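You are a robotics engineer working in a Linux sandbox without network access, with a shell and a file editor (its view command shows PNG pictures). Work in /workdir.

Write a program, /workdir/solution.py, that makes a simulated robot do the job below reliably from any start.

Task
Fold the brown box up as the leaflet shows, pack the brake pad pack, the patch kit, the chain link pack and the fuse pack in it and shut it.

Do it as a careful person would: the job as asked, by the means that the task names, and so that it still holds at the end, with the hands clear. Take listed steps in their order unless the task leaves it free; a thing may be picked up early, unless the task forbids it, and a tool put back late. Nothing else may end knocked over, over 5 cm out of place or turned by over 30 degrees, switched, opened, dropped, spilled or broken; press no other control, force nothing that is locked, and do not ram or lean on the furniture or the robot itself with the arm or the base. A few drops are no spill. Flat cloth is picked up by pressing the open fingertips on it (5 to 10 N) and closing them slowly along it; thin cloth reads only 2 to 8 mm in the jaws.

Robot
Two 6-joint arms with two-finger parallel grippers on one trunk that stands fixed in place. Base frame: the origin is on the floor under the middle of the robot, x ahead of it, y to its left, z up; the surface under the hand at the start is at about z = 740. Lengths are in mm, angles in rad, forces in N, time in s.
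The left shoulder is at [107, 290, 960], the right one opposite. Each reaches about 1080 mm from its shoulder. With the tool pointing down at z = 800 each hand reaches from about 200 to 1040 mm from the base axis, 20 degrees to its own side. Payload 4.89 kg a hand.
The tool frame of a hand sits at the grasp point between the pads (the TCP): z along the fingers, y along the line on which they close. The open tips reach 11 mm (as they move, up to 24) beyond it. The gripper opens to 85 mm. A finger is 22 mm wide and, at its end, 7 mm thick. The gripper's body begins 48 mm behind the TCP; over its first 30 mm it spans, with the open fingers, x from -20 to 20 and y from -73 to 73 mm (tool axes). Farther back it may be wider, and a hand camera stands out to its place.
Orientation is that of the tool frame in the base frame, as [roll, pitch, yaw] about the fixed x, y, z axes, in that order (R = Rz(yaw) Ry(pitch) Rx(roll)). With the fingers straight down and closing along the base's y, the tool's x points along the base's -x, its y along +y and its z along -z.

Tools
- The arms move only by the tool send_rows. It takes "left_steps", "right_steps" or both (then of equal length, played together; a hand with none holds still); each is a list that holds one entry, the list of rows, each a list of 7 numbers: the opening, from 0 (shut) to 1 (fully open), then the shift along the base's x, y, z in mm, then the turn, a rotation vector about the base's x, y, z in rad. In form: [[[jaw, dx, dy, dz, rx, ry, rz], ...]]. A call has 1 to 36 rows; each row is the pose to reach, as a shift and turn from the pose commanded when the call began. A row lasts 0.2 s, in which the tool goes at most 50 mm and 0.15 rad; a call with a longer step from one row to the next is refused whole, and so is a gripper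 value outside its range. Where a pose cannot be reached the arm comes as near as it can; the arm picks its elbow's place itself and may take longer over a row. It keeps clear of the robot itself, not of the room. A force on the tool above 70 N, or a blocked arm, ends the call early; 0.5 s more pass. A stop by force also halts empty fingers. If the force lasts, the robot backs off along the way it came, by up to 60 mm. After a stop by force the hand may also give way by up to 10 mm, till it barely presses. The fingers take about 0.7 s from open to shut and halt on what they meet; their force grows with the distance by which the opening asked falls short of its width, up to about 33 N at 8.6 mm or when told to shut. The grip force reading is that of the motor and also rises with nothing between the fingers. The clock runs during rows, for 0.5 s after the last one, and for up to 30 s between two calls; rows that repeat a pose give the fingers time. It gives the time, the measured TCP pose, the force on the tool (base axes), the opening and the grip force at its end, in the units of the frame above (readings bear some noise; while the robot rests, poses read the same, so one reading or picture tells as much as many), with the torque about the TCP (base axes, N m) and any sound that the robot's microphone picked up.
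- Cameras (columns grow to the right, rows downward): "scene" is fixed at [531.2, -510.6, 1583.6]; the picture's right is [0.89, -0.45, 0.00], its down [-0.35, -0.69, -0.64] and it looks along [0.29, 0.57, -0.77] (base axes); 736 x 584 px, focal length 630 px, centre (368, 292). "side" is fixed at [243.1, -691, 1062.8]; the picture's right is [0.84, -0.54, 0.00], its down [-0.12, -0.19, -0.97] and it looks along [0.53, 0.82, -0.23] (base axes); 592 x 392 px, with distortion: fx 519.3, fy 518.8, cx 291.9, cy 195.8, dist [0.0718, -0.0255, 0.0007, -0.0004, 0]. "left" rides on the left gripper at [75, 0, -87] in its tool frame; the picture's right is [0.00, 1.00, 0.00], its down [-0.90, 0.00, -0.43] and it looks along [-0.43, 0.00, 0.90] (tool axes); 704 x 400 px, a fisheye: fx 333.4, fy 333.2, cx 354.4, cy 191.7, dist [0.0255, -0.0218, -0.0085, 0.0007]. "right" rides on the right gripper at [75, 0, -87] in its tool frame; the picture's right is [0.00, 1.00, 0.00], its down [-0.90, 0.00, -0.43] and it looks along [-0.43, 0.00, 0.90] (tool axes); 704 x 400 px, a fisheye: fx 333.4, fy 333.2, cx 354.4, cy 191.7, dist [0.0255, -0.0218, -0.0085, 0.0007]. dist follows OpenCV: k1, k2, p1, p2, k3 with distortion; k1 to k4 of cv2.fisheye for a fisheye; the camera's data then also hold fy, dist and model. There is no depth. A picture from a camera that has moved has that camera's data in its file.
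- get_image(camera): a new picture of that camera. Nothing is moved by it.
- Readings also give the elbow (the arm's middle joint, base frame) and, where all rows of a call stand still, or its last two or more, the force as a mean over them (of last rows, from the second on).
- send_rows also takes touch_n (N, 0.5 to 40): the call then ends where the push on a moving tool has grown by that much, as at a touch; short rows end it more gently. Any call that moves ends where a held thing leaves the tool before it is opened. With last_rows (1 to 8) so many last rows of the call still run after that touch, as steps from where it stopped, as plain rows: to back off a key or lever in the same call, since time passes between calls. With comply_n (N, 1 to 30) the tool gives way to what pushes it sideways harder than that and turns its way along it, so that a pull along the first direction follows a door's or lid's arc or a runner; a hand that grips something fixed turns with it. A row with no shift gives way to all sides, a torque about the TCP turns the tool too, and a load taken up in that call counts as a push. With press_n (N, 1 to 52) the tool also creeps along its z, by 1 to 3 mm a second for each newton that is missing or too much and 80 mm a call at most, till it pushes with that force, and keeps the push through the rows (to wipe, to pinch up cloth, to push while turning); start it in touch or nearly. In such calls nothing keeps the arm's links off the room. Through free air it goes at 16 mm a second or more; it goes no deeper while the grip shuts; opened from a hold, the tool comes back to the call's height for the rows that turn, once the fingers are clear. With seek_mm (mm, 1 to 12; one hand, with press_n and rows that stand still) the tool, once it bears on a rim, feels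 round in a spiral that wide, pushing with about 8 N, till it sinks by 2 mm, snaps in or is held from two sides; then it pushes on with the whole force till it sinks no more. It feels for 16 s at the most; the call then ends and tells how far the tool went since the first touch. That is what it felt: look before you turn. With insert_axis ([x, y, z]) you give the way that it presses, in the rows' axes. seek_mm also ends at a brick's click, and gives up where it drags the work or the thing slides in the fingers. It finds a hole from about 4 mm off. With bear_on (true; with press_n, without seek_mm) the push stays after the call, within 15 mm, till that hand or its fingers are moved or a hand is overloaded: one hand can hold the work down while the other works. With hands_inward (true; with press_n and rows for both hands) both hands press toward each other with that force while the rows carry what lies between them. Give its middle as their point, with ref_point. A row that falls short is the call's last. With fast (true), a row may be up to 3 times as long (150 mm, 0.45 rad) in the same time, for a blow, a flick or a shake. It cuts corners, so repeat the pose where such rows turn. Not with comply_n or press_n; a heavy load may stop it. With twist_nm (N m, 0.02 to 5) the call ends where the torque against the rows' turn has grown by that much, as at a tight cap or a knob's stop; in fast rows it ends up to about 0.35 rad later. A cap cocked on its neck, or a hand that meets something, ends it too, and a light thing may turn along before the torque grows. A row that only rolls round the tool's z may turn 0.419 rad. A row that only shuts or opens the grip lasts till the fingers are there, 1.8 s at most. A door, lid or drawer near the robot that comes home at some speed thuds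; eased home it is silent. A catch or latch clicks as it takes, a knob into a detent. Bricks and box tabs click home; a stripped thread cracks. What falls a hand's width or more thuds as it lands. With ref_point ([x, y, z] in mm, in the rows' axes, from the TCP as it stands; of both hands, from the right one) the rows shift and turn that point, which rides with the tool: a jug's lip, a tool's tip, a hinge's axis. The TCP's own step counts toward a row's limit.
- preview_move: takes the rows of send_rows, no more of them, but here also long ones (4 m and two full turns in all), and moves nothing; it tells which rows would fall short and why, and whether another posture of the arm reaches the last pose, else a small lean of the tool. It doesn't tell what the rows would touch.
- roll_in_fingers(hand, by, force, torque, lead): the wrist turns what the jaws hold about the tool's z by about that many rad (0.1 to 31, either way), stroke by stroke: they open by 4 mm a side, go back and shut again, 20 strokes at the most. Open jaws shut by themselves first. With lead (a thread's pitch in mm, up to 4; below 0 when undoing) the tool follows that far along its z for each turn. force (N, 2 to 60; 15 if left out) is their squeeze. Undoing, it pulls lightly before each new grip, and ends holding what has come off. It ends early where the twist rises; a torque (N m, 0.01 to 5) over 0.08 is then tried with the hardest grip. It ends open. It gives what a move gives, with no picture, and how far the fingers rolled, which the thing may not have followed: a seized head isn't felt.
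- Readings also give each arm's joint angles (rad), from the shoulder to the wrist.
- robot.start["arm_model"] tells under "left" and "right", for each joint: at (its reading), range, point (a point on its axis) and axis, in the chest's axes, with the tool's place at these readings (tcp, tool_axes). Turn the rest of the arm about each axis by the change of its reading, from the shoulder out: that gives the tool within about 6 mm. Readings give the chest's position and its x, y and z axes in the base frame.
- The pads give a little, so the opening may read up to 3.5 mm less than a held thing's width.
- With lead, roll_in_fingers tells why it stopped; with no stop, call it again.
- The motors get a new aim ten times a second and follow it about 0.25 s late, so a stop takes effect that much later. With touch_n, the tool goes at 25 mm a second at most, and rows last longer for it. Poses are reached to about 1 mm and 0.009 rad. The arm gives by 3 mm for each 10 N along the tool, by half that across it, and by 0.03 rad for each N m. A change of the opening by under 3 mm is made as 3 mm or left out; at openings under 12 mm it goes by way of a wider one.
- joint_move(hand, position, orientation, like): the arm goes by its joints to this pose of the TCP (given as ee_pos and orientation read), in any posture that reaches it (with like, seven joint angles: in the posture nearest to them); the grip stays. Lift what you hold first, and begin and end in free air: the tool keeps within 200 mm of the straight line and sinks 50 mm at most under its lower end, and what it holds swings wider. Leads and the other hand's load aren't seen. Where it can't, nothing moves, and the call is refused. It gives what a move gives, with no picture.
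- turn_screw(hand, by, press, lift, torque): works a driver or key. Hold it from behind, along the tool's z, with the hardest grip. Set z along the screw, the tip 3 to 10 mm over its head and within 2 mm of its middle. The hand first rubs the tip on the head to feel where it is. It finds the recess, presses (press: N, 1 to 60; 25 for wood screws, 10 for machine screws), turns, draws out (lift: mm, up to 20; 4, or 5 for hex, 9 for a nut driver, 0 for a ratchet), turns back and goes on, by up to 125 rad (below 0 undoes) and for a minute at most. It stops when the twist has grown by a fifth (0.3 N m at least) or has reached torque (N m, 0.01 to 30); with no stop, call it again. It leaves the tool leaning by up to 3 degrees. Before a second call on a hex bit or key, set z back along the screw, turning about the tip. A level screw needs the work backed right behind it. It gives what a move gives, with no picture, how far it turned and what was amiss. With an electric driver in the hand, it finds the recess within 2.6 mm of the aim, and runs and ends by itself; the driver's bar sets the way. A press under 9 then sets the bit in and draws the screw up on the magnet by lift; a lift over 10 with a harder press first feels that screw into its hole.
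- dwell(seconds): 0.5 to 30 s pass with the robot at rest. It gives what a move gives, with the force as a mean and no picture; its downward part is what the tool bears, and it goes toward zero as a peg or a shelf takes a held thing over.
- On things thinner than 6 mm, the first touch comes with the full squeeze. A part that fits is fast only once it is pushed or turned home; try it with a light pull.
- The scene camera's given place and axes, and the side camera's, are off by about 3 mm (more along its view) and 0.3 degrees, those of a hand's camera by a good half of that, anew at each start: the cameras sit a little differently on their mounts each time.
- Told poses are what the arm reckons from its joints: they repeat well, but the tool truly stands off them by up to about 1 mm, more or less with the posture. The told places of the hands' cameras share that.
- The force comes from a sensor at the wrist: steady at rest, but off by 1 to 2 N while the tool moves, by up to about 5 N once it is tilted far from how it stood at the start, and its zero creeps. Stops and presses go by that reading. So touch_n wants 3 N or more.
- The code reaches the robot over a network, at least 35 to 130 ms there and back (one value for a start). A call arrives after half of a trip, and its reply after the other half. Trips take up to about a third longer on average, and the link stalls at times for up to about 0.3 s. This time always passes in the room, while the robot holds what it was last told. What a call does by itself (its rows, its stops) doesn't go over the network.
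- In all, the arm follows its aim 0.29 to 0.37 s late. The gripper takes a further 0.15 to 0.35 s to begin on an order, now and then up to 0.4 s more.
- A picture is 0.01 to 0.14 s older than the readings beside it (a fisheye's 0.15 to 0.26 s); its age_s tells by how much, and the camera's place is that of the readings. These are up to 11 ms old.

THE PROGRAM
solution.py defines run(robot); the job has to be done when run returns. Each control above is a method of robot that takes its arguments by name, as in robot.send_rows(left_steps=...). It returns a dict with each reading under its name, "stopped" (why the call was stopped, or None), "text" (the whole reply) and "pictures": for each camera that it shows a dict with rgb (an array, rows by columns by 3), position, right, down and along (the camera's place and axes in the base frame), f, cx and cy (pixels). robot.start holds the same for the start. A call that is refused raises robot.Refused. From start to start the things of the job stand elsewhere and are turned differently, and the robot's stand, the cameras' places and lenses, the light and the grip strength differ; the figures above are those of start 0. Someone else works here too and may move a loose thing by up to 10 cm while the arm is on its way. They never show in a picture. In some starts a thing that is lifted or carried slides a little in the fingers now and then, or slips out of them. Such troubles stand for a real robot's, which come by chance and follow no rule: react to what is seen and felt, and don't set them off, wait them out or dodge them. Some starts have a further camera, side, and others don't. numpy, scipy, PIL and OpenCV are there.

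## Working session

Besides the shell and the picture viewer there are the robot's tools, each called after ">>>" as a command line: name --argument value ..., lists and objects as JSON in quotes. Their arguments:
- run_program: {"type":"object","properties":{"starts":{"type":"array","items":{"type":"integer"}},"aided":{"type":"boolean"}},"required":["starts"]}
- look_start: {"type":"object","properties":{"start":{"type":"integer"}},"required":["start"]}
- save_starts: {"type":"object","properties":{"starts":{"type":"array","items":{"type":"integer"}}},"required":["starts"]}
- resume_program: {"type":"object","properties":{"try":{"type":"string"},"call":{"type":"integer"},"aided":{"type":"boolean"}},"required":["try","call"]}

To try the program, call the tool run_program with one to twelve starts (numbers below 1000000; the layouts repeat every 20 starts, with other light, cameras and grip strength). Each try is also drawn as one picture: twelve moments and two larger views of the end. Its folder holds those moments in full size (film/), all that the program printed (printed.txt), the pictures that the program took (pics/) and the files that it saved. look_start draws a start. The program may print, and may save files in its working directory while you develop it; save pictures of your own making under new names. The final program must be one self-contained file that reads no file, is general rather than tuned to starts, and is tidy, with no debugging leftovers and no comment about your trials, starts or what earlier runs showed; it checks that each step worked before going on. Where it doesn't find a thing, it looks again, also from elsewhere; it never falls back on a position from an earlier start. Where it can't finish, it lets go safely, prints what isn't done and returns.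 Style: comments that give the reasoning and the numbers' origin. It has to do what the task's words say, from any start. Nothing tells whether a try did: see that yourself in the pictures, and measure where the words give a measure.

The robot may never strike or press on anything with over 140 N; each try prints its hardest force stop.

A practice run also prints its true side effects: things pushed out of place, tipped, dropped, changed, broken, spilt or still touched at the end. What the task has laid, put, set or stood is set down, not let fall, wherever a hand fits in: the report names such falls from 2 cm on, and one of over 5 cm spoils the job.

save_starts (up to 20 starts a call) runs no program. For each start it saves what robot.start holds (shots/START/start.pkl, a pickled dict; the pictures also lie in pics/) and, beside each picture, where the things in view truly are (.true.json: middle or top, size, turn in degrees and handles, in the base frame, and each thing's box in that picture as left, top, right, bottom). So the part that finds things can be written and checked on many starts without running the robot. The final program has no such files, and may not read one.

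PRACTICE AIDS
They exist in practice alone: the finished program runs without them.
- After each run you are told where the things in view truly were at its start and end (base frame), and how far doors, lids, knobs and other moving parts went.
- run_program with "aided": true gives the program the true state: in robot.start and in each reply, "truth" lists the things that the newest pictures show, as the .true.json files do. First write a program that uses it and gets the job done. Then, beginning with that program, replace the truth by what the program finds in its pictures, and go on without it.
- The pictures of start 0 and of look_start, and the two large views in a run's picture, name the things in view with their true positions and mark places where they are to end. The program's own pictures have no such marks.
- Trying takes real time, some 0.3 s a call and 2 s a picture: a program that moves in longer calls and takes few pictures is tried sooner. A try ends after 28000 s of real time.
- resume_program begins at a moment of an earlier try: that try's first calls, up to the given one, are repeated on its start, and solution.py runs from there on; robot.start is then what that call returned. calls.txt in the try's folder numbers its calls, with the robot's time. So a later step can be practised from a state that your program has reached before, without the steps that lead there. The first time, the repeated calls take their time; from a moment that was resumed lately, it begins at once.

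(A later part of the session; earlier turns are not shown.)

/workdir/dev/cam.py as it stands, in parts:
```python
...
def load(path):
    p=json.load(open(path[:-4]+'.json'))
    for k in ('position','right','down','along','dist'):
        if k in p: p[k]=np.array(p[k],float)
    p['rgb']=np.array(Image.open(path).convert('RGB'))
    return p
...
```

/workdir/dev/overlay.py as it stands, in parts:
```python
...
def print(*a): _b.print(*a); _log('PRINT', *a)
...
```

```bash
cd /workdir && sed -n 880,1200p solution.py
```

```text
        for camera, mount in fit.mounts.items():
            camera.mount = mount

    def see_box(self, views, exact=1.3, shapes=({},)):
        """Take the box's place from these pictures, if they show it, and to within `exact`.

        shapes: guesses for the folds that are not known; these folds are taken from the pictures too.
        """
        last = self.box
        guesses = [last.folded(shapes[0])] + [spot_box(views, last.folded(shape), 160, 45) for shape in shapes]
        fit = max((fit_box(views, guess, {name: 4 for name, angle in guess.folds.items() if angle})
                   for guess in guesses), key=lambda fit: fit.matched)
        if fit.share < 0.4 or fit.spread > 5:
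            return False
        # A view of only a part of the outline is less exact than what is known, unless the box has moved.
        if fit.spread < exact or math.dist(fit.box.origin, last.origin) > 3 * fit.spread + 2:
            self.box = Box(fit.box.origin, fit.box.yaw, last.folds)
            for name, pack in self.packs.items():
                if lies_within(pack, last, -10):    # it has gone along with the box
                    self.packs[name] = Pack(self.box.world(last.local(pack.origin)),
                                            pack.yaw + self.box.yaw - last.yaw, pack.size)
        self.box = self.box.folded({name: fit.box.folds[name] for name in shapes[0]})
        return True

    def look(self, hand):
        require(self.see_box([self.picture(hand)]), 'the box is not where it was')

    def regain_box(self):
        """Find the box, and how its lid stands, from higher and higher up with both hands."""
        shapes = [{}]
        if self.box.folds['back wall']:     # once it is up, the lid may have come to rest anywhere
            shapes = [{'back wall': wall, 'lid': lid} for wall in range(88, 0, -15) for lid in range(92, 0, -15)]
        for height in (OVER_LID, OVER_LID + 100):
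            for hand, v in ((RIGHT, -250), (LEFT, 150)):
                self.travel(hand, self.at(-40, v, height, tool_axes(180), OPEN))
            if self.see_box([self.picture(hand) for hand in OTHER], shapes=shapes):
                return
        raise Trouble('the box is nowhere to be seen')

    def see_pack(self, name, views, tolerance=1.5):
        """Take a pack's place from the picture that shows it best, if one shows it well enough."""
        def in_reach(place):
            return np.linalg.norm(place[:2] - self.arms.shoulder[LEFT]) < REACH + 170

        table = self.box.origin[2]
        pack, error, view = min(((*find_pack(view, name, table, in_reach), view) for view in views),
                                key=lambda found: found[1])
        if pack is not None and (np.abs(self.box.local(pack.origin)[:2]) < (HALF_U, HALF_V)).all():
            pack, error = find_pack(view, name, table + CARD, in_reach)
        if error < tolerance:
            self.packs[name] = pack
        return error < tolerance

    def is_folded(self, hand, folds, least):
        """Look how far the creases have come since the step began; the first must have reached `least`.

        folds: the angles at which the step leaves them when it goes well.
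        """
        name, before = next(iter(folds)), self.folds_before
        shares = np.linspace(0, 1.15, 47)
        states = [{crease: before[crease] + share * (angle - before[crease]) for crease, angle in folds.items()}
                  for share in shares]
        self.box = self.box.folded(folds)
        # Shadows and other edges can pass for the panel's in one view, but not in two, and the
        # expected angle gets the benefit of the doubt. The first view keeps the fingers off the panel.
        scores, u = 0.1 * (np.abs(shares - 1) < 0.06), 0.4 * PANELS[name].hinge[0] - 20
        for stand in ((u, 0), (u + 50, 50)):
            self.go_home(hand, *stand)
            view = self.picture(hand)
            self.see_box([view], exact=0.7)     # the unknown angle makes a slight fit worse than it seems
            scores = scores + score_folds(view, [self.box.folded(state) for state in states], name)
            if states[scores.argmax()][name] >= least:
                return True
        self.box = self.box.folded(states[scores.argmax()])
        return False

    def check_folds(self, hand, folds, least):
        name = next(iter(folds))
        require(self.is_folded(hand, folds, least), f'the {name} stands at {self.box.folds[name]:.0f} degrees')

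    # ---- holding and placing the box -------------------------------------------------------------

    def land(self, pin):
        """Bring the fingertips down on the card; returns the height at which they met it."""
        axes = tool_axes(pin.camera, pin.lean)
        low_edge = (-FINGER_HALF_WIDTH * np.sign(round(axes[2, 0], 3)), 0)
        self.travel(pin.hand, self.at(pin.u, pin.v, WALL_HEIGHT + 14, axes, pin.opening, low_edge))
        touched = self.arms.move(pin.hand, [self.at(pin.u, pin.v, pin.height - 9, axes, pin.opening, low_edge)],
                                 step=5, touch_n=4)
        height = self.box.local(self.arms.tip(pin.hand, low_edge))[2]
        require(touched and abs(height - pin.height) < 9, f'the {pin.hand} hand did not land on the box')
        return height

    def pin(self, pin, measure=True):
        """Press the box on the table, and then measure where it lies: now it cannot move any more."""
        if self.pinned == pin:
            return
        self.unpin()
        self.pinned = pin
        self.go_home(OTHER[pin.hand])
        self.land(pin)
        self.arms.stay(pin.hand, 6, press_n=pin.force, bear_on=True, insert_axis=[0, 0, -1])
        if measure:
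            expected = self.box
            self.look(OTHER[pin.hand])
            require(math.dist(self.box.local(expected.world((pin.u, pin.v, 0)))[:2], (pin.u, pin.v)) < 9
                    and abs(wrapped(self.box.yaw - expected.yaw)) < 5, 'the box has been moved')

    def unpin(self):
        if self.pinned:
            hand, self.pinned = self.pinned.hand, None
            self.arms.rise(hand, self.box.origin[2] + WALL_HEIGHT + 14)
            self.go_home(hand)

    def slide_to_place(self):
        """Draw the box over the table under the fingertips, which grip card a little better than the table does.

        It takes both hands, as the two fingertips of one are too close together to turn it. They slip
        by about a fifth of the way, so they go that much farther, and what is left is made up next time.
        """
        for _ in range(TRIES):
            self.pin(Pin(LEFT, 0, 0, 180, (0, 0), force=SLIDE_FORCE))
            # The fingertips' height tells the table's better than the pictures do.
            level = self.arms.tip(LEFT)[2] - CARD + 0.3
            start = self.box = Box((*self.box.origin[:2], level), self.box.yaw, self.box.folds)
            self.land(Pin(RIGHT, 0, -235, 180, (0, 0)))
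            shift, turn = (self.place.origin - start.origin) * (1, 1, 0), self.place.yaw - start.yaw
            rows = min(30, 3 + int((np.linalg.norm(shift) + 4 * abs(turn)) / 8))
            # The first rows stand still for the press to build up.
            way = [Frame(start.origin + shift * share, start.yaw + turn * share)
                   for share in (0, 0, 0, 0, *np.linspace(0, 1.2, rows), 1.2)]
            stopped = self.arms.send({hand: [carried(aim, start, frame) for frame in way]
                                      for hand, aim in self.arms.aim.items()}, press_n=SLIDE_FORCE)
            require(not stopped, f'the hands were stopped: {stopped}')
            self.box = Box(start.origin + shift, self.place.yaw, start.folds)
            self.arms.rise(RIGHT, self.box.origin[2] + WALL_HEIGHT + 14)
            self.unpin()
            self.go_home(RIGHT)
            self.look(LEFT)
            if self.is_in_place(10, 3):
                return
        require(self.is_in_place(), 'the box does not follow the fingers')

    def is_in_place(self, distance=30, turn=8):
        return (math.dist(self.box.origin[:2], self.place.origin[:2]) < distance
                and abs(wrapped(self.box.yaw - self.place.yaw)) < turn)

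    # ---- folding -------------------------------------------------------------------------------

    def lift_panel(self, hand, name, camera, at_crease):
        """Raise a flat panel by its edge, as no finger gets under it.

        The shut fingers are pressed on the cut edge and friction takes it along their arc. Returns the
        poses for the fingers' inner face, by its distance out from the crease and its height.
        """
        panel, axes = PANELS[name], tool_axes(camera)
        crease, length = np.array(at_crease, float), panel.length

        def finger(out, z):
            return self.at(*(crease + panel.out * (out + FINGER_HALF_WIDTH)), z, axes)

        def tip():
            return self.box.local(self.arms.tip(hand))

        # The edge is 3 mm high, so the height is felt nearby, on the card: beside it there may be no table.
        self.travel(hand, finger(-28, 14))
        require(self.arms.move(hand, [finger(-28, -3)], step=2, touch_n=3), f'the card at the {name} was not felt')
        low, beside = tip()[2] - CARD, length + 8
        self.arms.move(hand, [finger(-28, length + 10), finger(beside, length + 10), finger(beside, 28)], step=20)
        self.arms.settle(hand)
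        if self.arms.move(hand, [finger(beside, low)], step=4, touch_n=6) and tip()[2] > 9:
            # A pack lies there; it is nudged out of the way.
            self.arms.move(hand, [finger(beside, 40), finger(length - 30, 40), finger(length - 30, 9),
                                  finger(beside + 8, 9), finger(beside, 9)], step=6)
            self.arms.move(hand, [finger(beside, low)], step=4, touch_n=6)
        require(tip()[2] < low + 2.5, f'something lies beside the {name}')
        for _ in range(2):
            if not self.arms.move(hand, [finger(length - 12, low)], step=3, touch_n=12):
                return finger   # it stands up already
            early = (tip()[:2] - crease) @ panel.out - FINGER_HALF_WIDTH - length
            if early < 4:
                break
            low += 1    # a touch well short of the card may be the table's own edge
            self.arms.move(hand, [finger(length + early + 1, low)] * 2)
        # Drag on the table can feign a touch, and the pictures give the edge to 1 mm.
        crease += panel.out * min(early, 1)
        # An arc 7 mm too tight presses with about 20 N through the arm's give. That is built up slowly,
        # as a jolt would drag at the pinning fingers.
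        arc = [finger((length - 7) * heading(angle)[0] - 1.5 * heading(angle / 2)[1],
                      low + (length - 7 + angle / 25) * heading(angle)[1]) for angle in range(0, 71, 5)]
        self.arms.move(hand, [finger(length - depth, low) for depth in range(1, 8)] + arc, step=8)
        self.arms.wait(2)
        # Let go, the panel stays at about 40 degrees, and the fingers go down behind it.
        self.arms.move(hand, [finger(0.3 * length, length + 12), finger(length + 5, length + 8),
                              finger(length + 5, 8)], step=15)
        return finger

    def fold_panel(self, name, hand, camera, at_crease, pin, deepest, rest):
        """Bend a panel to `deepest` so that it springs back to about `rest`."""
        self.pin(pin)
        finger, length = self.lift_panel(hand, name, camera, at_crease), PANELS[name].length

        def on_panel(angle):
            """The fingers' lower corner on the panel's outer face, near its edge."""
            along = heading(angle)
            return finger(0.82 * length * along[0] + 1.5 * along[1], 1.5 + 0.82 * length * along[1] - 1.5 * along[0])

        self.arms.move(hand, [finger(0.83 * length, 8), finger(0.66 * length, 0.3 * length),
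                              finger(0.42 * length, 0.55 * length),
                              *map(on_panel, (*range(90, deepest, 10), deepest))], step=6)
        self.arms.wait(CREEP)
        self.arms.move(hand, [*map(on_panel, range(deepest - 20, rest - 25, -15)),
                              finger(0.75 * length, 0.8 * length)], step=12)
        # A side wall's ears come down on the neighbouring panels and are bent outward by that.
        ears = {ear: -22 for ear, panel in PANELS.items() if panel.parent == name}
        self.check_folds(hand, {name: rest, **ears}, rest - 14)

    def fold_ear(self, name, hand, pin):
        """Sweep an ear inward with one finger, and pinch it on toward its side wall."""
        self.pin(pin)
        su, sv = np.sign(PANELS[name].hinge)
        axes = tool_axes(90 * sv)

        def finger(inward, beyond, opening):
            """The inner pad `inward` of the side wall, the fingers' middle `beyond` the ear's crease."""
            return self.at(su * (HALF_U - inward + opening / 2), sv * (83.3 + beyond), 18, axes, opening)

        # Folding the side has bent its ears up to 20 degrees outward, so the fingers start beyond that.
        self.travel(hand, finger(-38, 42, 0))
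        # The pinch bends the ear to about 150 degrees, while the outer finger backs the side wall.
        self.arms.move(hand, [finger(-14, 42, 0), finger(10, 42, 50), finger(25, 32, 50), finger(34, 12, 50),
                              finger(34, -15, 50), finger(32, -33, 44), *[finger(25, -33, 26.5)] * 3], step=6)
        self.arms.wait(CREEP)
        easing = [finger(gap, -33, gap + 1.5) for gap in (*range(25, 66, 5), 65, 65)]
        self.arms.move(hand, [*easing, finger(66, -33, 72)], step=20)
        self.check_folds(hand, {name: 90}, 75)

    def fold_inner_wall(self, pin):
        """Double the inner wall back. That leaves a ridge by which the front wall can be hauled up."""
        self.pin(pin)
        finger = self.lift_panel(LEFT, 'inner wall', 90, (0, 142))
        self.arms.move(LEFT, [finger(40, 8), finger(32, 15), finger(20, 24), finger(0, 26), finger(-26, 26)], step=6)
        self.arms.wait(4)
        self.arms.move(LEFT, [finger(10, 26)], step=12)
        self.check_folds(LEFT, {'inner wall': 78}, 55)

    def haul(self, hand, holding, folds, least, deepest, release):
        """Pinch an upright panel and swing it along; `holding` gives the hand's pose by the first crease's angle."""
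        name = next(iter(folds))
        if self.retries and self.is_folded(hand, folds, least):
            return
        start = self.box.folds[name]
        # The pinched panel leans away from the box, so the open fingers come down a little farther out.
        wide = holding(start)._replace(opening=55)
        wide = wide._replace(position=wide.position + self.box.axes[:, 1] * 5 * PANELS[name].out[1])
        self.travel(hand, raised(wide, 40))
        require(not self.arms.move(hand, [wide], step=5, touch_n=6), 'a finger landed on the card')
        self.arms.move(hand, [holding(start)] * 6)
        require(self.arms.measured(hand).opening > 0.8, 'the fingers missed the card')
        self.box = self.box.folded(folds)
        self.arms.move(hand, [*map(holding, np.arange(start + 4, deepest, 4)), holding(deepest)], step=15)
        self.arms.wait(CREEP)
        # It is eased back before it is let go, so that it does not snap back and shift the box.
        last = holding(release)._replace(opening=60)
        self.arms.move(hand, [*map(holding, np.arange(deepest - 4, release, -4)), *[last] * 4,
                              last._replace(position=last.position - 70 * last.axes[:, 2])], step=15)
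        self.check_folds(hand, folds, least)

    def raise_front(self, pin):
        def holding(angle):
            """The fingers on the inner wall, 23.5 mm over its crease, which swings 55.6 mm from the floor's."""
            lean = angle / 9
            return self.at(0, HALF_V + 55.6 * heading(angle)[0] - 23.5 * heading(lean)[1],
                           25 + 55.6 * heading(angle)[1], tool_axes(180, (0, -lean)))

        self.pin(pin)
        self.haul(LEFT, holding, {'front wall': 51, 'inner wall': 36}, least=38, deepest=94, release=65)

    def latch_front(self, pin):
        """Roll the inner wall down over the ears with the left hand; the right presses its tabs home."""
        self.pin(pin)

        def outer_pad(v, z, tilt, opening):
            # The hand leans to the near side to leave the wall's far part free for the other hand.
            return self.at(-48, v, z, turned((-tilt, 0, 0)) @ tool_axes(180, (-12, 0)), opening, (0, opening / 2))

        # The outer finger pushes the front wall upright while the tilted inner one turns the inner wall down.
        self.travel(LEFT, outer_pad(174, 46, 35, 39))
        # It stops short of pressing the wall on the ears, as friction would then keep the hand from sinking.
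        self.arms.move(LEFT, [outer_pad(v, z, 35, 39)
                              for v, z in ((150, 42), (130, 41), (115, 40), (100, 39), (88.5, 38))], step=6)
        for v, z, tilt, opening in ((89, 32, 27, 39), (89, 27, 18, 37), (89, 24, 10, 32), (88.5, 22, 4, 22),
                                    (87.5, 20, 0, 14), (86.5, 20, 0, 8)):
            self.arms.move(LEFT, [outer_pad(v, z, tilt, opening)] * 3, step=6, turn=0.05)
        require(self.arms.measured(LEFT).opening < 24, 'the inner wall has jammed between the fingers')
        # The left hand's pinch holds the box now.
        self.pinned = None
        self.arms.rise(RIGHT, self.box.origin[2] + WALL_HEIGHT + 14)
        axes = tool_axes(270, (0, -12))
        self.travel(RIGHT, self.at(66, 81, 66, axes))
        # The tabs take 28 N; with the arm's give, aiming 19 mm too deep presses with 35.
        clicks = self.arms.clicks
        self.arms.move(RIGHT, [self.at(66, 81, 33, axes)] * 4, step=2, touch_n=40)
        # Freed of the pinch, the inner wall goes all the way down.
        self.arms.stay(LEFT, 5, opening=60)
        self.arms.wait(2)
        self.arms.rise(RIGHT, self.box.origin[2] + WALL_HEIGHT + 25)
        self.go_home(RIGHT)
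        self.arms.rise(LEFT, self.box.origin[2] + CLEAR)
        # Unlatched, the wall springs back to under 60 degrees.
        folds = {'front wall': 90, 'wall top': 80, 'inner wall': 100}
        require(self.is_folded(LEFT, folds, 84) or self.arms.clicks >= clicks + 2, 'the tabs did not click home')
        self.box = self.box.folded(folds)

    def raise_lid(self, pin):
        """Haul the lid up by its flap, which creases the back wall."""
        def holding(angle):
            """The fingers on the flap, 15.5 mm from its crease, which swings 212.7 mm from the floor's."""
            lean = 0.4 * angle
            return self.at(-45, -HALF_V - 212.7 * heading(angle)[0] + 15.5 * heading(lean)[1],
                           1.5 + 212.7 * heading(angle)[1] + 15.5 * heading(lean)[0], tool_axes(180, (0, lean)))
```

```bash
cd /workdir && sed -n 1200,1487p solution.py
```

```text
                           1.5 + 212.7 * heading(angle)[1] + 15.5 * heading(lean)[0], tool_axes(180, (0, lean)))

        self.pin(pin)
        # The hand that shuts the lid has to get under it.
        self.haul(RIGHT, holding, {'back wall': 40, 'flap': 52}, least=34, deepest=96, release=60)
        self.unpin()

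    # ---- packing -------------------------------------------------------------------------------

    def obstacles(self, name):
        return [pack for other, pack in self.packs.items() if other != name]

    def look_down_on(self, point, height):
        """A picture from over a point, or from as near to that as the wall and the arm's reach allow."""
        shoulder, place = self.arms.shoulder[LEFT], np.array(point[:2], float)
        place[0] = max(place[0], 380)
        place = shoulder + (place - shoulder) * min(1, (REACH - 20) / np.linalg.norm(place - shoulder))
        while forearm_side(place, shoulder) + 25 > self.wall:
            place[1] -= 5
        self.travel(LEFT, tip_pose(Frame((*place, self.box.origin[2]), 0), UP * height, tool_axes(180), OPEN))
        return self.picture(LEFT)

    def locate_pack(self, name):
        """Look where the pack was; failing that in the box, and then over the table from high up."""
        stations = [(self.packs[name].origin, 140)] if name in self.packs else []
        stations += [(self.box.origin, 180)] + [((x, 330), 290) for x in (420, 600, 780)]
        for point, height in stations:
            views = [self.look_down_on(point, height)]
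            if not self.see_pack(name, views, 8):
                continue
            near = self.packs[name].origin
            if height > 140 or math.dist(near[:2], point[:2]) > 30:
                views = [self.look_down_on(near, 140)]
            # The other packs matter as obstacles.
            flat = {each: self.see_pack(each, views) for each in PACKS}
            if flat[name] and not self.retries:
                return self.packs[name]
            # It may have fallen. From farther out the fingers do not hide it. Print on a side face can
            # feign a tilt of nearly 20 degrees, and up to 25 the usual grip will do.
            views += [self.look_down_on(near + (40, aside, 0), 140) for aside in (-45, 45)]
            fallen, error = find_fallen_pack(views, name, near)
            if error < 2.5 and (abs(fallen.axes[2, 2]) < heading(25)[0]
                                or fallen.centre[2] > self.box.origin[2] + CARD + fallen.size[2]):
                return fallen
            if self.see_pack(name, views, 2.5):
                return self.packs[name]
        raise Trouble(f'the {name} is nowhere to be seen')

    def grasp(self, name, grip, down):
        """Bring the fingers down round a pack and shut them."""
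        self.arms.stay(LEFT, 4, opening=down.opening)
        require(not self.arms.move(LEFT, [down], step=5, touch_n=5), f'a finger landed on something at the {name}')
        self.set_down.discard(name)
        self.arms.stay(LEFT, 6, opening=0)
        self.check_grip(name, grip)

    def pick(self, name):
        """Take a pack that lies flat; returns the grip and the TCP's height over the pack's underside."""
        pack = self.packs[name]
        grip = choose_grip(pack, self.obstacles(name) + box_walls(self.box), self.arms.shoulder[LEFT], self.wall)
        self.travel(LEFT, tip_pose(pack, UP * (WALL_HEIGHT + 14), grip.axes, OPEN))
        # A last look from close by, for accuracy and because the pack may have been moved meanwhile.
        require(self.see_pack(name, [self.picture(LEFT)], 2.5), f'the {name} is not where it was')
        origin, turn = self.packs[name].origin, wrapped(self.packs[name].yaw - pack.yaw, 180)
        require(math.dist(origin, pack.origin) < 12 and abs(turn) < 12, f'the {name} has been moved')
        pack = Pack(origin, pack.yaw + turn, pack.size)
        # The height is reckoned for the gripping fingers, which reach farther than the open ones;
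        # leaning, their lower corner comes nearer to the table.
        height = GRIP_HEIGHT + FINGER_HALF_WIDTH * abs(grip.axes[2, 0]) / 2
        down = tip_pose(pack, UP * height, grip.axes, grip.width)
        down = down._replace(opening=min(OPEN, grip.width + 2 * GRIP_PLAY))
        self.arms.move(LEFT, [raised(down, WALL_HEIGHT + 14 - height)])
        self.grasp(name, grip, down)
        return grip, pack.local(self.arms.measured(LEFT).position)[2]

    def pick_fallen(self, name, fallen):
        """Take a pack that does not lie flat; returns the same as `pick`, for a hand that tips it toward flat."""
        stand_in, opening, roll = choose_rescue(fallen, self.obstacles(name) + box_walls(self.box), self.box.origin[2])
        grip = choose_grip(stand_in, [], self.arms.shoulder[LEFT], self.wall, cameras=(0, 180))
        down = tip_pose(stand_in, (0, 0, 0), grip.axes, grip.width)._replace(opening=opening)
        corners = fallen.centre + (BLOCK * fallen.size) @ fallen.axes.T
        top = max(corners[:, 2].max(), self.box.origin[2] + WALL_HEIGHT)
        self.travel(LEFT, raised(down, top + 10 - stand_in.origin[2]))
        self.grasp(name, grip, down)
        # The hand leans by 35 degrees at most, or its camera would meet the table; the pack tips on by itself.
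        lean = -math.degrees(math.asin(grip.axes[0, 2]))
        tip = turned((0, np.clip(lean + roll, -35, 35) - lean, 0))
        corners = (corners - down.position) @ stand_in.axes @ tip.T
        self.arms.rise(LEFT, self.box.origin[2] + CLEAR + 20)
        return grip._replace(axes=tip @ grip.axes, direct=False), -corners[:, 2].min()

    def check_grip(self, name, grip):
        require(abs(self.arms.measured(LEFT).opening - grip.width + 1.5) < 4.5, f'the {name} is not in the fingers')

    def put(self, name, grip, height):
        """Set the held pack down in the box, or before it if the grip is not direct."""
        def over(spot, gap):
            """Of the two ways round, the one with the camera toward the robot, or leaning over the box."""
            poses = [Pose(spot.origin + UP * gap + turned(UP * yaw) @ offset, turned(UP * yaw) @ grip.axes, 0)
                     for yaw in (spot.yaw, spot.yaw + 180)]
            return max(poses, key=lambda pose: pose.axes[:, 0] @ self.box.axes @ (-1, 1, 0))

        def carry():
            """The pack goes just over the walls, so that it would not fall far."""
            spot = choose_spot(name, self.box, self.obstacles(name), inside=grip.direct)
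            self.arms.travel(LEFT, over(spot, WALL_HEIGHT + 12), self.box.origin[2] + WALL_HEIGHT + 22)
            self.check_grip(name, grip)
            return spot

        offset = -grip.axes[:, 2] * tip_length(grip.width) * (1, 1, 0) + UP * height
        spot = carry()
        if grip.direct:
            if not self.see_box([self.picture(LEFT)]):
                self.travel(LEFT, self.at(-40, 150, 200, tool_axes(180)))
                self.look(LEFT)
            spot = carry()
        self.packs[name] = spot
        self.arms.move(LEFT, [over(spot, -6)], step=5, touch_n=4)
        self.check_grip(name, grip)
        # The pack may have slid a little way out of the fingers.
        require(self.arms.measured(LEFT).position[2] - spot.origin[2] - height < 14, f'the {name} met something')
        self.arms.stay(LEFT, 5, opening=grip.width + 5)
        self.set_down.add(name)
        self.arms.rise(LEFT, self.box.origin[2] + CLEAR)

    def stow(self, name):
        """Bring a pack into the box. From an awkward place it is first set down before the box."""
        for _ in range(TRIES):
            pack = self.locate_pack(name)
            if isinstance(pack, Fallen):
                self.put(name, *self.pick_fallen(name, pack))
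            # One that has dropped into the box is put in its proper place, unless the fingers do not get at it.
            elif lies_within(pack, self.box) and (name in self.set_down or self.retries > 2):
                return
            else:
                self.put(name, *self.pick(name))
        raise Trouble(f'the {name} does not lie in the box')

    def check_contents(self):
        view = self.look_down_on(self.box.origin, 180)
        for name in [name for name in PACKS
                     if not (self.see_pack(name, [view]) and lies_within(self.packs[name], self.box))]:
            self.stow(name)

    # ---- shutting ------------------------------------------------------------------------------

    def shut(self):
        if self.lid_gap() > 15:
            self.swing_lid_over()
        else:   # the flap is in, but not all the way
            self.travel(RIGHT, self.at(0, 30, 100, tool_axes(270)))
            self.arms.move(RIGHT, [self.at(0, 30, WALL_HEIGHT, tool_axes(270))], step=3, touch_n=15)
            self.arms.wait(CREEP)
        self.regain_box()
        # With the flap outside, the lid springs 70 degrees open; the last 5 are hidden by the walls.
        require(self.lid_gap() < 7, f'the lid stands open by {self.lid_gap():.0f} degrees')

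    def lid_gap(self):
        return 180 - self.box.folds['back wall'] - self.box.folds['lid']

    def swing_lid_over(self):
        """Push the lid over with the right hand, while the left steadies the box and then guides the flap in."""
        self.go_home(LEFT)
        self.look(LEFT)
        # The lid hides the box from the right camera. Meeting the wall's narrow top shows that it is still there.
        self.pin(Pin(LEFT, 0, 84, 90, (0, 50), force=20, height=WALL_HEIGHT, opening=0), measure=False)

        def front_finger(v, z, lean, opening=OPEN, corner=0):
            return self.at(0, v, z, tool_axes(180, (0, -lean)), opening, (0, opening / 2 + corner))

        def on_lid(back_wall, distance, opening=OPEN):
            """The front finger's outer corner on the straight lid, `distance` from the floor's crease."""
            cos, sin = heading(back_wall)
            return front_finger(-HALF_V - distance * cos - sin, 1.5 + distance * sin - cos, 60, opening, 7)

        def behind_wall(lean):
            """The rear fingertip 2 mm behind the upright back wall, just under the lid's crease."""
            return self.at(0, -90, 43.5, tool_axes(180, (0, -lean)), OPEN, (0, -OPEN / 2))

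        # The hand leans more than the lid does, so that only a fingertip touches it. Half shut, it gets
        # low enough to pass under a lid that has sagged to 27 degrees.
        self.travel(RIGHT, front_finger(-330, 85, 60, 30, 7))
        under = [on_lid(25, 184, 30), on_lid(35, 184, 30), on_lid(45, 179, 55), on_lid(52, 164)]
        require(not self.arms.move(RIGHT, under, step=5, touch_n=6), 'the lid does not rise')
        # The back wall must be upright before the lid comes down, or the wings would land on the back ears.
        # So the rear finger holds it, and the hand turns about that fingertip.
        self.arms.move(RIGHT, [on_lid(65, 149), on_lid(78, 137), on_lid(90, 129),
                               *map(behind_wall, (64, 55, 46, 37, 28))], step=9, turn=0.08)

        def left_edge(v, z, lean, edge):
            return self.at(0, v, z, tool_axes(90, (0, lean)), 0, (edge * FINGER_HALF_WIDTH, 0))

        # The flap is about to come down where the left hand is; the rear finger now keeps the box from sliding.
        self.pinned = None
        self.arms.move(LEFT, [raised(self.arms.aim[LEFT], 14)], step=10)
        self.arms.settle(LEFT)
        self.arms.move(LEFT, [left_edge(130, 64, 50, 1)], step=10)
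        self.arms.move(RIGHT, [front_finger(-13.5, 78, 28)], step=5)
        # The left fingers press the flap back behind the front wall, and it slides down along them.
        self.arms.move(LEFT, [left_edge(120, 58, 10, -1)])
        self.arms.settle(LEFT)
        self.arms.move(LEFT, [left_edge(73.5, 58, 10, -1)], step=5)
        self.arms.move(RIGHT, [front_finger(-13, 72, 28), front_finger(-13, 61, 28)], step=3)
        self.arms.move(LEFT, [left_edge(100, 62, 10, -1), left_edge(120, 100, 10, -1)], step=8)
        self.arms.move(RIGHT, [front_finger(-13, 50, 28)], step=3)
        self.arms.wait(CREEP)
        clear = raised(self.arms.aim[RIGHT], 20)
        self.arms.move(RIGHT, [clear, clear._replace(position=clear.position - 80 * clear.axes[:, 2])], step=8)

    # ---- the whole -----------------------------------------------------------------------------

    def let_go(self):
        """Set down what is held, and take both hands up and away from the box."""
        self.pinned = None
        for hand in OTHER:
            pose = self.arms.measured(hand)
            if self.arms.aim[hand].opening == 0 and pose.opening > 15:
                self.arms.move(hand, [raised(self.arms.aim[hand], -100)], step=5, touch_n=4)
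                self.arms.stay(hand, 5, opening=min(OPEN, pose.opening + 8))
            elif 0.8 < pose.opening < 45:   # wide, or card that springs apart would cling to the fingers
                self.arms.stay(hand, 5, opening=60)
            self.arms.rise(hand, TABLE.origin[2] + CLEAR)

    def do(self, what, step, *arguments):
        """Do a step; if it goes wrong, let go, see how things lie now and do it again."""
        self.folds_before = self.box and self.box.folds
        for attempt in range(TRIES):
            self.retries = attempt
            try:
                if self.retries:
                    self.let_go()
                if self.retries and self.place:
                    self.regain_box()
                # Once the lid is up, the work is in reach anywhere and there is no lid to press on.
                if (self.place and step != self.slide_to_place
                        and not (self.is_in_place() or self.box.folds['back wall'])):
                    self.slide_to_place()
                return step(*arguments)
            except (Trouble, self.robot.Refused, ValueError) as trouble:    # the last from a fit that breaks down
                print(f'{what}: {trouble}')
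        raise Trouble(what)

    def steps(self):
        """The job in the leaflet's order. A side or wing is bent to the crease's end stop to stay upright."""
        left_pin, right_pin = Pin(LEFT, 0, 45, 90, (0, 20)), Pin(RIGHT, 0, -45, 270, (0, -20))
        return [
            ('find the blank', self.survey),
            ('slide the blank into reach', self.slide_to_place),
            ('calibrate the cameras', self.calibrate),
            ('fold the near side', self.fold_panel, 'near side', RIGHT, 180, (-HALF_U, -10),
             Pin(LEFT, 45, 0, 90, (0, 31)), 158, 88),
            ('fold the far side', self.fold_panel, 'far side', LEFT, 180, (HALF_U, 10),
             Pin(RIGHT, -55, -30, 180, (-23, 0)), 158, 88),
            ('fold the near back ear', self.fold_ear, 'near back ear', RIGHT, left_pin),
            ('fold the far back ear', self.fold_ear, 'far back ear', RIGHT, left_pin),
            ('fold the near front ear', self.fold_ear, 'near front ear', LEFT, right_pin),
            ('fold the far front ear', self.fold_ear, 'far front ear', LEFT, right_pin),
            ('fold the inner wall', self.fold_inner_wall, right_pin),
            ('raise the front wall', self.raise_front, right_pin),
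            ('latch the inner wall', self.latch_front, right_pin),
            ('fold the near wing', self.fold_panel, 'near wing', RIGHT, 180, (-92, -230),
             Pin(LEFT, 40, -220, 270, (0, 25)), 160, 90),
            ('fold the far wing', self.fold_panel, 'far wing', RIGHT, 180, (92, -228),
             Pin(LEFT, -22, -175, 90, (0, 27)), 160, 90),
            # The flap keeps its spring: that presses it on the front wall and holds the lid shut.
            ('fold the flap', self.fold_panel, 'flap', RIGHT, 270, (0, -298.7),
             Pin(LEFT, 0, -162, 270, (0, 28)), 110, 60),
            ('raise the lid', self.raise_lid, Pin(LEFT, 0, 25, 90, (0, 25), force=25)),
            *[(f'pack the {name}', self.stow, name) for name in PACKS],
            ('check the contents', self.check_contents),
            ('shut the lid', self.shut),
        ]


def run(robot):
    job = Job(robot)
    steps = job.steps()
    for number, step in enumerate(steps):
        try:
            job.do(*step)
        except Trouble:
            print('Not done:', ', '.join(later[0] for later in steps[number:]))
            try:
                job.let_go()
            except (Trouble, robot.Refused) as trouble:
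                print(f'Could not take the hands away: {trouble}')
            return
    print('The box is folded, packed and shut.')
```

```bash
cd /workdir && cat lg; echo; head -5 runs/043_start117/calls.txt; grep -n -i "left the tool\|thud\|stopped" runs/043_start117/calls.txt runs/043_start119/calls.txt runs/041_start100/calls.txt | cut -c1-260 | head -40; ls runs/043_start117/pics | tail -50 | tr '\n' ' '
```

```text
#!/bin/bash
# ./lg RUN[_startS] [grep pattern]
r=${1%%_*}; s=; [[ $1 == *_* ]] && s=${1##*_}
for d in /workdir/runs/$(printf %03d $r)_start${s:-*}; do echo "#### $(basename $d)"
grep -E "${2:-.}" $d/log.txt | sed 's/  */ /g; s/\[ /[/g; s/ \]/]/g; s/\. / /g; s/\.\]/]/g' | cut -c1-200; done

1 2.2 s send_rows
2 2.2 s get_image
3 4.6 s send_rows
4 4.6 s get_image
5 8.7 s send_rows
286_left.json 286_left.png 289_left.json 289_left.png 298_left.json 298_left.png 299_right.json 299_right.png 301_left.json 301_left.png 303_left.json 303_left.png 305_left.json 305_left.png 307_left.json 307_left.png 310_left.json 310_left.png 316_left.json 316_left.png 322_left.json 322_left.png 324_left.json 324_left.png 326_left.json 326_left.png 328_left.json 328_left.png 330_left.json 330_left.png 337_left.json 337_left.png 343_left.json 343_left.png 345_left.json 345_left.png 347_left.json 347_left.png 354_left.json 354_left.png 360_left.json 360_left.png 362_left.json 362_left.png 364_left.json 364_left.png 385_left.json 385_left.png 386_right.json 386_right.png 
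```

```bash
cd /workdir && sed -n 225,334p runs/043_start117/calls.txt | awk '{printf "%s:%s:%s  ", $1,$2,$4} END{print ""}'; echo; python3 - <<'E'
import glob,json,os
for r in ['runs/043_start117','runs/043_start119','runs/041_start100']:
    print(r)
    for f in sorted(glob.glob(r+'/pics/*.json'))[-40:]:
        d=json.load(open(f))
        print(os.path.basename(f)[:-5],[round(x) for x in d['position']],end='; ')
    print()
E
```

```text
225:647.2:get_image  226:648.9:send_rows  227:650.5:send_rows  228:653.7:send_rows  229:656.0:send_rows  230:660.0:send_rows  231:660.1:get_image  232:661.8:send_rows  233:665.4:send_rows  234:667.4:send_rows  235:668.8:send_rows  236:670.5:send_rows  237:670.6:get_image  238:674.4:send_rows  239:674.5:get_image  240:679.0:send_rows  241:679.0:get_image  242:680.7:send_rows  243:682.3:send_rows  244:685.5:send_rows  245:688.2:send_rows  246:689.6:send_rows  247:690.5:send_rows  248:692.3:send_rows  249:696.9:send_rows  250:696.9:get_image  251:697.0:get_image  252:706.9:send_rows  253:707.0:get_image  254:708.8:send_rows  255:708.9:get_image  256:710.8:send_rows  257:710.9:get_image  258:712.9:send_rows  259:712.9:get_image  260:717.7:send_rows  261:717.8:get_image  262:719.5:send_rows  263:721.0:send_rows  264:724.2:send_rows  265:726.6:send_rows  266:730.1:send_rows  267:730.2:get_image  268:731.9:send_rows  269:735.5:send_rows  270:737.5:send_rows  271:738.9:send_rows  272:740.6:send_rows  273:740.7:get_image  274:742.7:send_rows  275:742.8:get_image  276:744.8:send_rows  277:744.8:get_image  278:748.3:send_rows  279:748.3:get_image  280:752.3:send_rows  281:752.4:get_image  282:754.1:send_rows  283:755.7:send_rows  284:758.8:send_rows  285:761.4:send_rows  286:765.0:send_rows  287:765.0:get_image  288:766.8:send_rows  289:770.4:send_rows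  290:772.4:send_rows  291:773.8:send_rows  292:776.2:send_rows  293:776.3:get_image  294:779.5:send_rows  295:779.5:get_image  296:783.6:send_rows  297:783.6:get_image  298:785.4:send_rows  299:786.9:send_rows  300:790.1:send_rows  301:792.4:send_rows  302:796.6:send_rows  303:796.7:get_image  304:798.4:send_rows  305:802.0:send_rows  306:804.2:send_rows  307:805.5:send_rows  308:807.3:send_rows  309:807.4:get_image  310:809.4:send_rows  311:809.5:get_image  312:812.1:send_rows  313:812.2:get_image  314:814.1:send_rows  315:818.2:send_rows  316:819.9:send_rows  317:821.8:send_rows  318:826.0:send_rows  319:833.6:send_rows  320:839.5:send_rows  321:840.7:send_rows  322:842.5:send_rows  323:843.6:send_rows  324:845.6:send_rows  325:848.4:send_rows  326:850.5:send_rows  327:853.3:send_rows  328:854.9:send_rows  329:861.4:dwell  330:865.0:send_rows  331:867.9:send_rows  332:871.9:send_rows  333:872.0:get_image  334:872.0:get_image  

runs/043_start117
154_left [513, 180, 1006]; 164_left [513, 181, 1008]; 184_left [513, 181, 1008]; 189_right [601, -403, 1008]; 204_right [587, -404, 1007]; 211_right [605, -400, 1008]; 226_right [661, -390, 1007]; 233_right [605, -400, 1008]; 248_right [624, -396, 1007]; 255_right [574, -233, 1008]; 265_right [606, -288, 1107]; 270_left [802, 370, 977]; 272_left [825, 324, 903]; 278_left [542, -36, 922]; 284_left [541, -23, 978]; 286_left [572, 400, 978]; 289_left [658, 487, 908]; 298_left [507, 140, 1108]; 299_right [579, -252, 1106]; 301_left [570, 400, 978]; 303_left [596, 348, 977]; 305_left [637, 303, 978]; 307_left [636, 393, 978]; 310_left [656, 274, 902]; 316_left [605, 41, 924]; 322_left [603, 55, 978]; 324_left [644, 9, 978]; 326_left [644, 100, 977]; 328_left [689, 309, 977]; 330_left [749, 234, 903]; 337_left [530, 28, 923]; 343_left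 [530, 39, 978]; 345_left [775, 238, 977]; 347_left [843, 311, 903]; 354_left [617, -25, 922]; 360_left [615, -12, 978]; 362_left [573, 12, 1018]; 364_left [501, 177, 1008]; 385_left [508, 138, 1107]; 386_right [579, -254, 1107]; 
runs/043_start119
302_right [378, -453, 1006]; 309_right [355, -284, 1007]; 319_right [376, -344, 1107]; 323_left [331, 307, 977]; 325_left [340, 341, 902]; 330_left [345, 97, 1107]; 331_right [353, -303, 1107]; 333_left [382, 340, 978]; 335_left [438, 303, 977]; 338_left [438, 395, 977]; 340_left [407, 384, 903]; 346_left [352, -83, 920]; 352_left [351, -81, 977]; 354_left [392, -126, 977]; 356_left [392, -35, 977]; 358_left [494, 319, 978]; 360_left [507, 278, 902]; 367_left [425, -16, 923]; 373_left [425, -13, 977]; 375_left [503, 396, 977]; 377_left [504, 387, 902]; 388_left [343, 96, 1107]; 389_right [356, -304, 1108]; 392_left [502, 397, 977]; 394_left [458, 271, 978]; 396_left [498, 227, 977]; 398_left [498, 317, 978]; 400_left [457, 267, 902]; 406_left [350, -18, 922]; 412_left [350, -15, 977]; 414_left [391, -59, 977]; 416_left [391, 31, 977]; 418_left [642, 310, 978]; 420_left [712, 385, 902]; 427_left [429, -82, 922]; 433_left [430, -79, 978]; 435_left [391, -50, 1018]; 437_left [344, 136, 1007]; 458_left [344, 96, 1108]; 459_right [355, -304, 1107]; 
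runs/041_start100
303_left [552, 353, 902]; 309_left [583, 38, 922]; 315_left [584, 44, 978]; 318_left [614, 403, 977]; 320_left [620, 384, 903]; 326_left [655, 111, 923]; 332_left [655, 116, 978]; 334_left [806, 399, 978]; 336_left [835, 455, 909]; 346_left [569, 218, 1108]; 347_right [598, -181, 1109]; 349_left [806, 394, 978]; 351_left [850, 397, 978]; 353_left [850, 390, 979]; 355_left [849, 397, 978]; 357_left [1003, 462, 919]; 368_left [609, 241, 979]; 370_left [648, 196, 978]; 372_left [650, 287, 978]; 374_left [679, 317, 902]; 380_left [580, 107, 923]; 386_left [579, 111, 978]; 389_left [622, 68, 978]; 391_left [621, 157, 978]; 393_left [635, 326, 978]; 395_left [695, 253, 903]; 406_left [570, 220, 1108]; 407_right [596, -181, 1108]; 409_left [636, 325, 977]; 411_left [679, 277, 979]; 413_left [678, 367, 977]; 416_left [695, 250, 903]; 422_left [660, 45, 923]; 428_left [662, 49, 979]; 430_left [702, 5, 978]; 432_left [701, 94, 977]; 434_left [621, 77, 1018]; 436_left [569, 259, 1008]; 457_left [569, 217, 1107]; 458_right [599, -182, 1108]; 
```

```bash
cd /workdir && python3 - <<'E'
from PIL import Image, ImageDraw
sets=[('runs/043_start117',['286_left','301_left']),('runs/043_start119',['375_left','392_left']),('runs/041_start100',['334_left','349_left']),('runs/041_start100',['393_left','409_left'])]
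M=Image.new('RGB',(1408,1600))
for i,(r,ps) in enumerate(sets):
    for j,p in enumerate(ps):
        im=Image.open(f'{r}/pics/{p}.png').convert('RGB')
        ImageDraw.Draw(im).text((60,6),r[-3:]+' '+p,fill=(255,255,0))
        M.paste(im,(704*j,400*i))
M.save('/tmp/slips.png')
E
sed -n 300,330p runs/043_start119/calls.txt | awk '{printf "%s:%s:%s  ", $1,$2,$4} END{print ""}'
```

```text
300:784.4:send_rows  301:785.7:send_rows  302:787.2:send_rows  303:787.2:get_image  304:789.2:send_rows  305:789.2:get_image  306:791.2:send_rows  307:791.2:get_image  308:795.4:send_rows  309:795.5:get_image  310:798.1:send_rows  311:798.1:get_image  312:799.8:send_rows  313:801.3:send_rows  314:804.4:send_rows  315:806.7:send_rows  316:810.0:send_rows  317:810.1:get_image  318:811.7:send_rows  319:815.3:send_rows  320:817.4:send_rows  321:818.7:send_rows  322:820.9:send_rows  323:821.0:get_image  324:824.7:send_rows  325:824.7:get_image  326:826.8:send_rows  327:826.8:get_image  328:828.4:send_rows  329:829.9:send_rows  330:833.1:send_rows  
```

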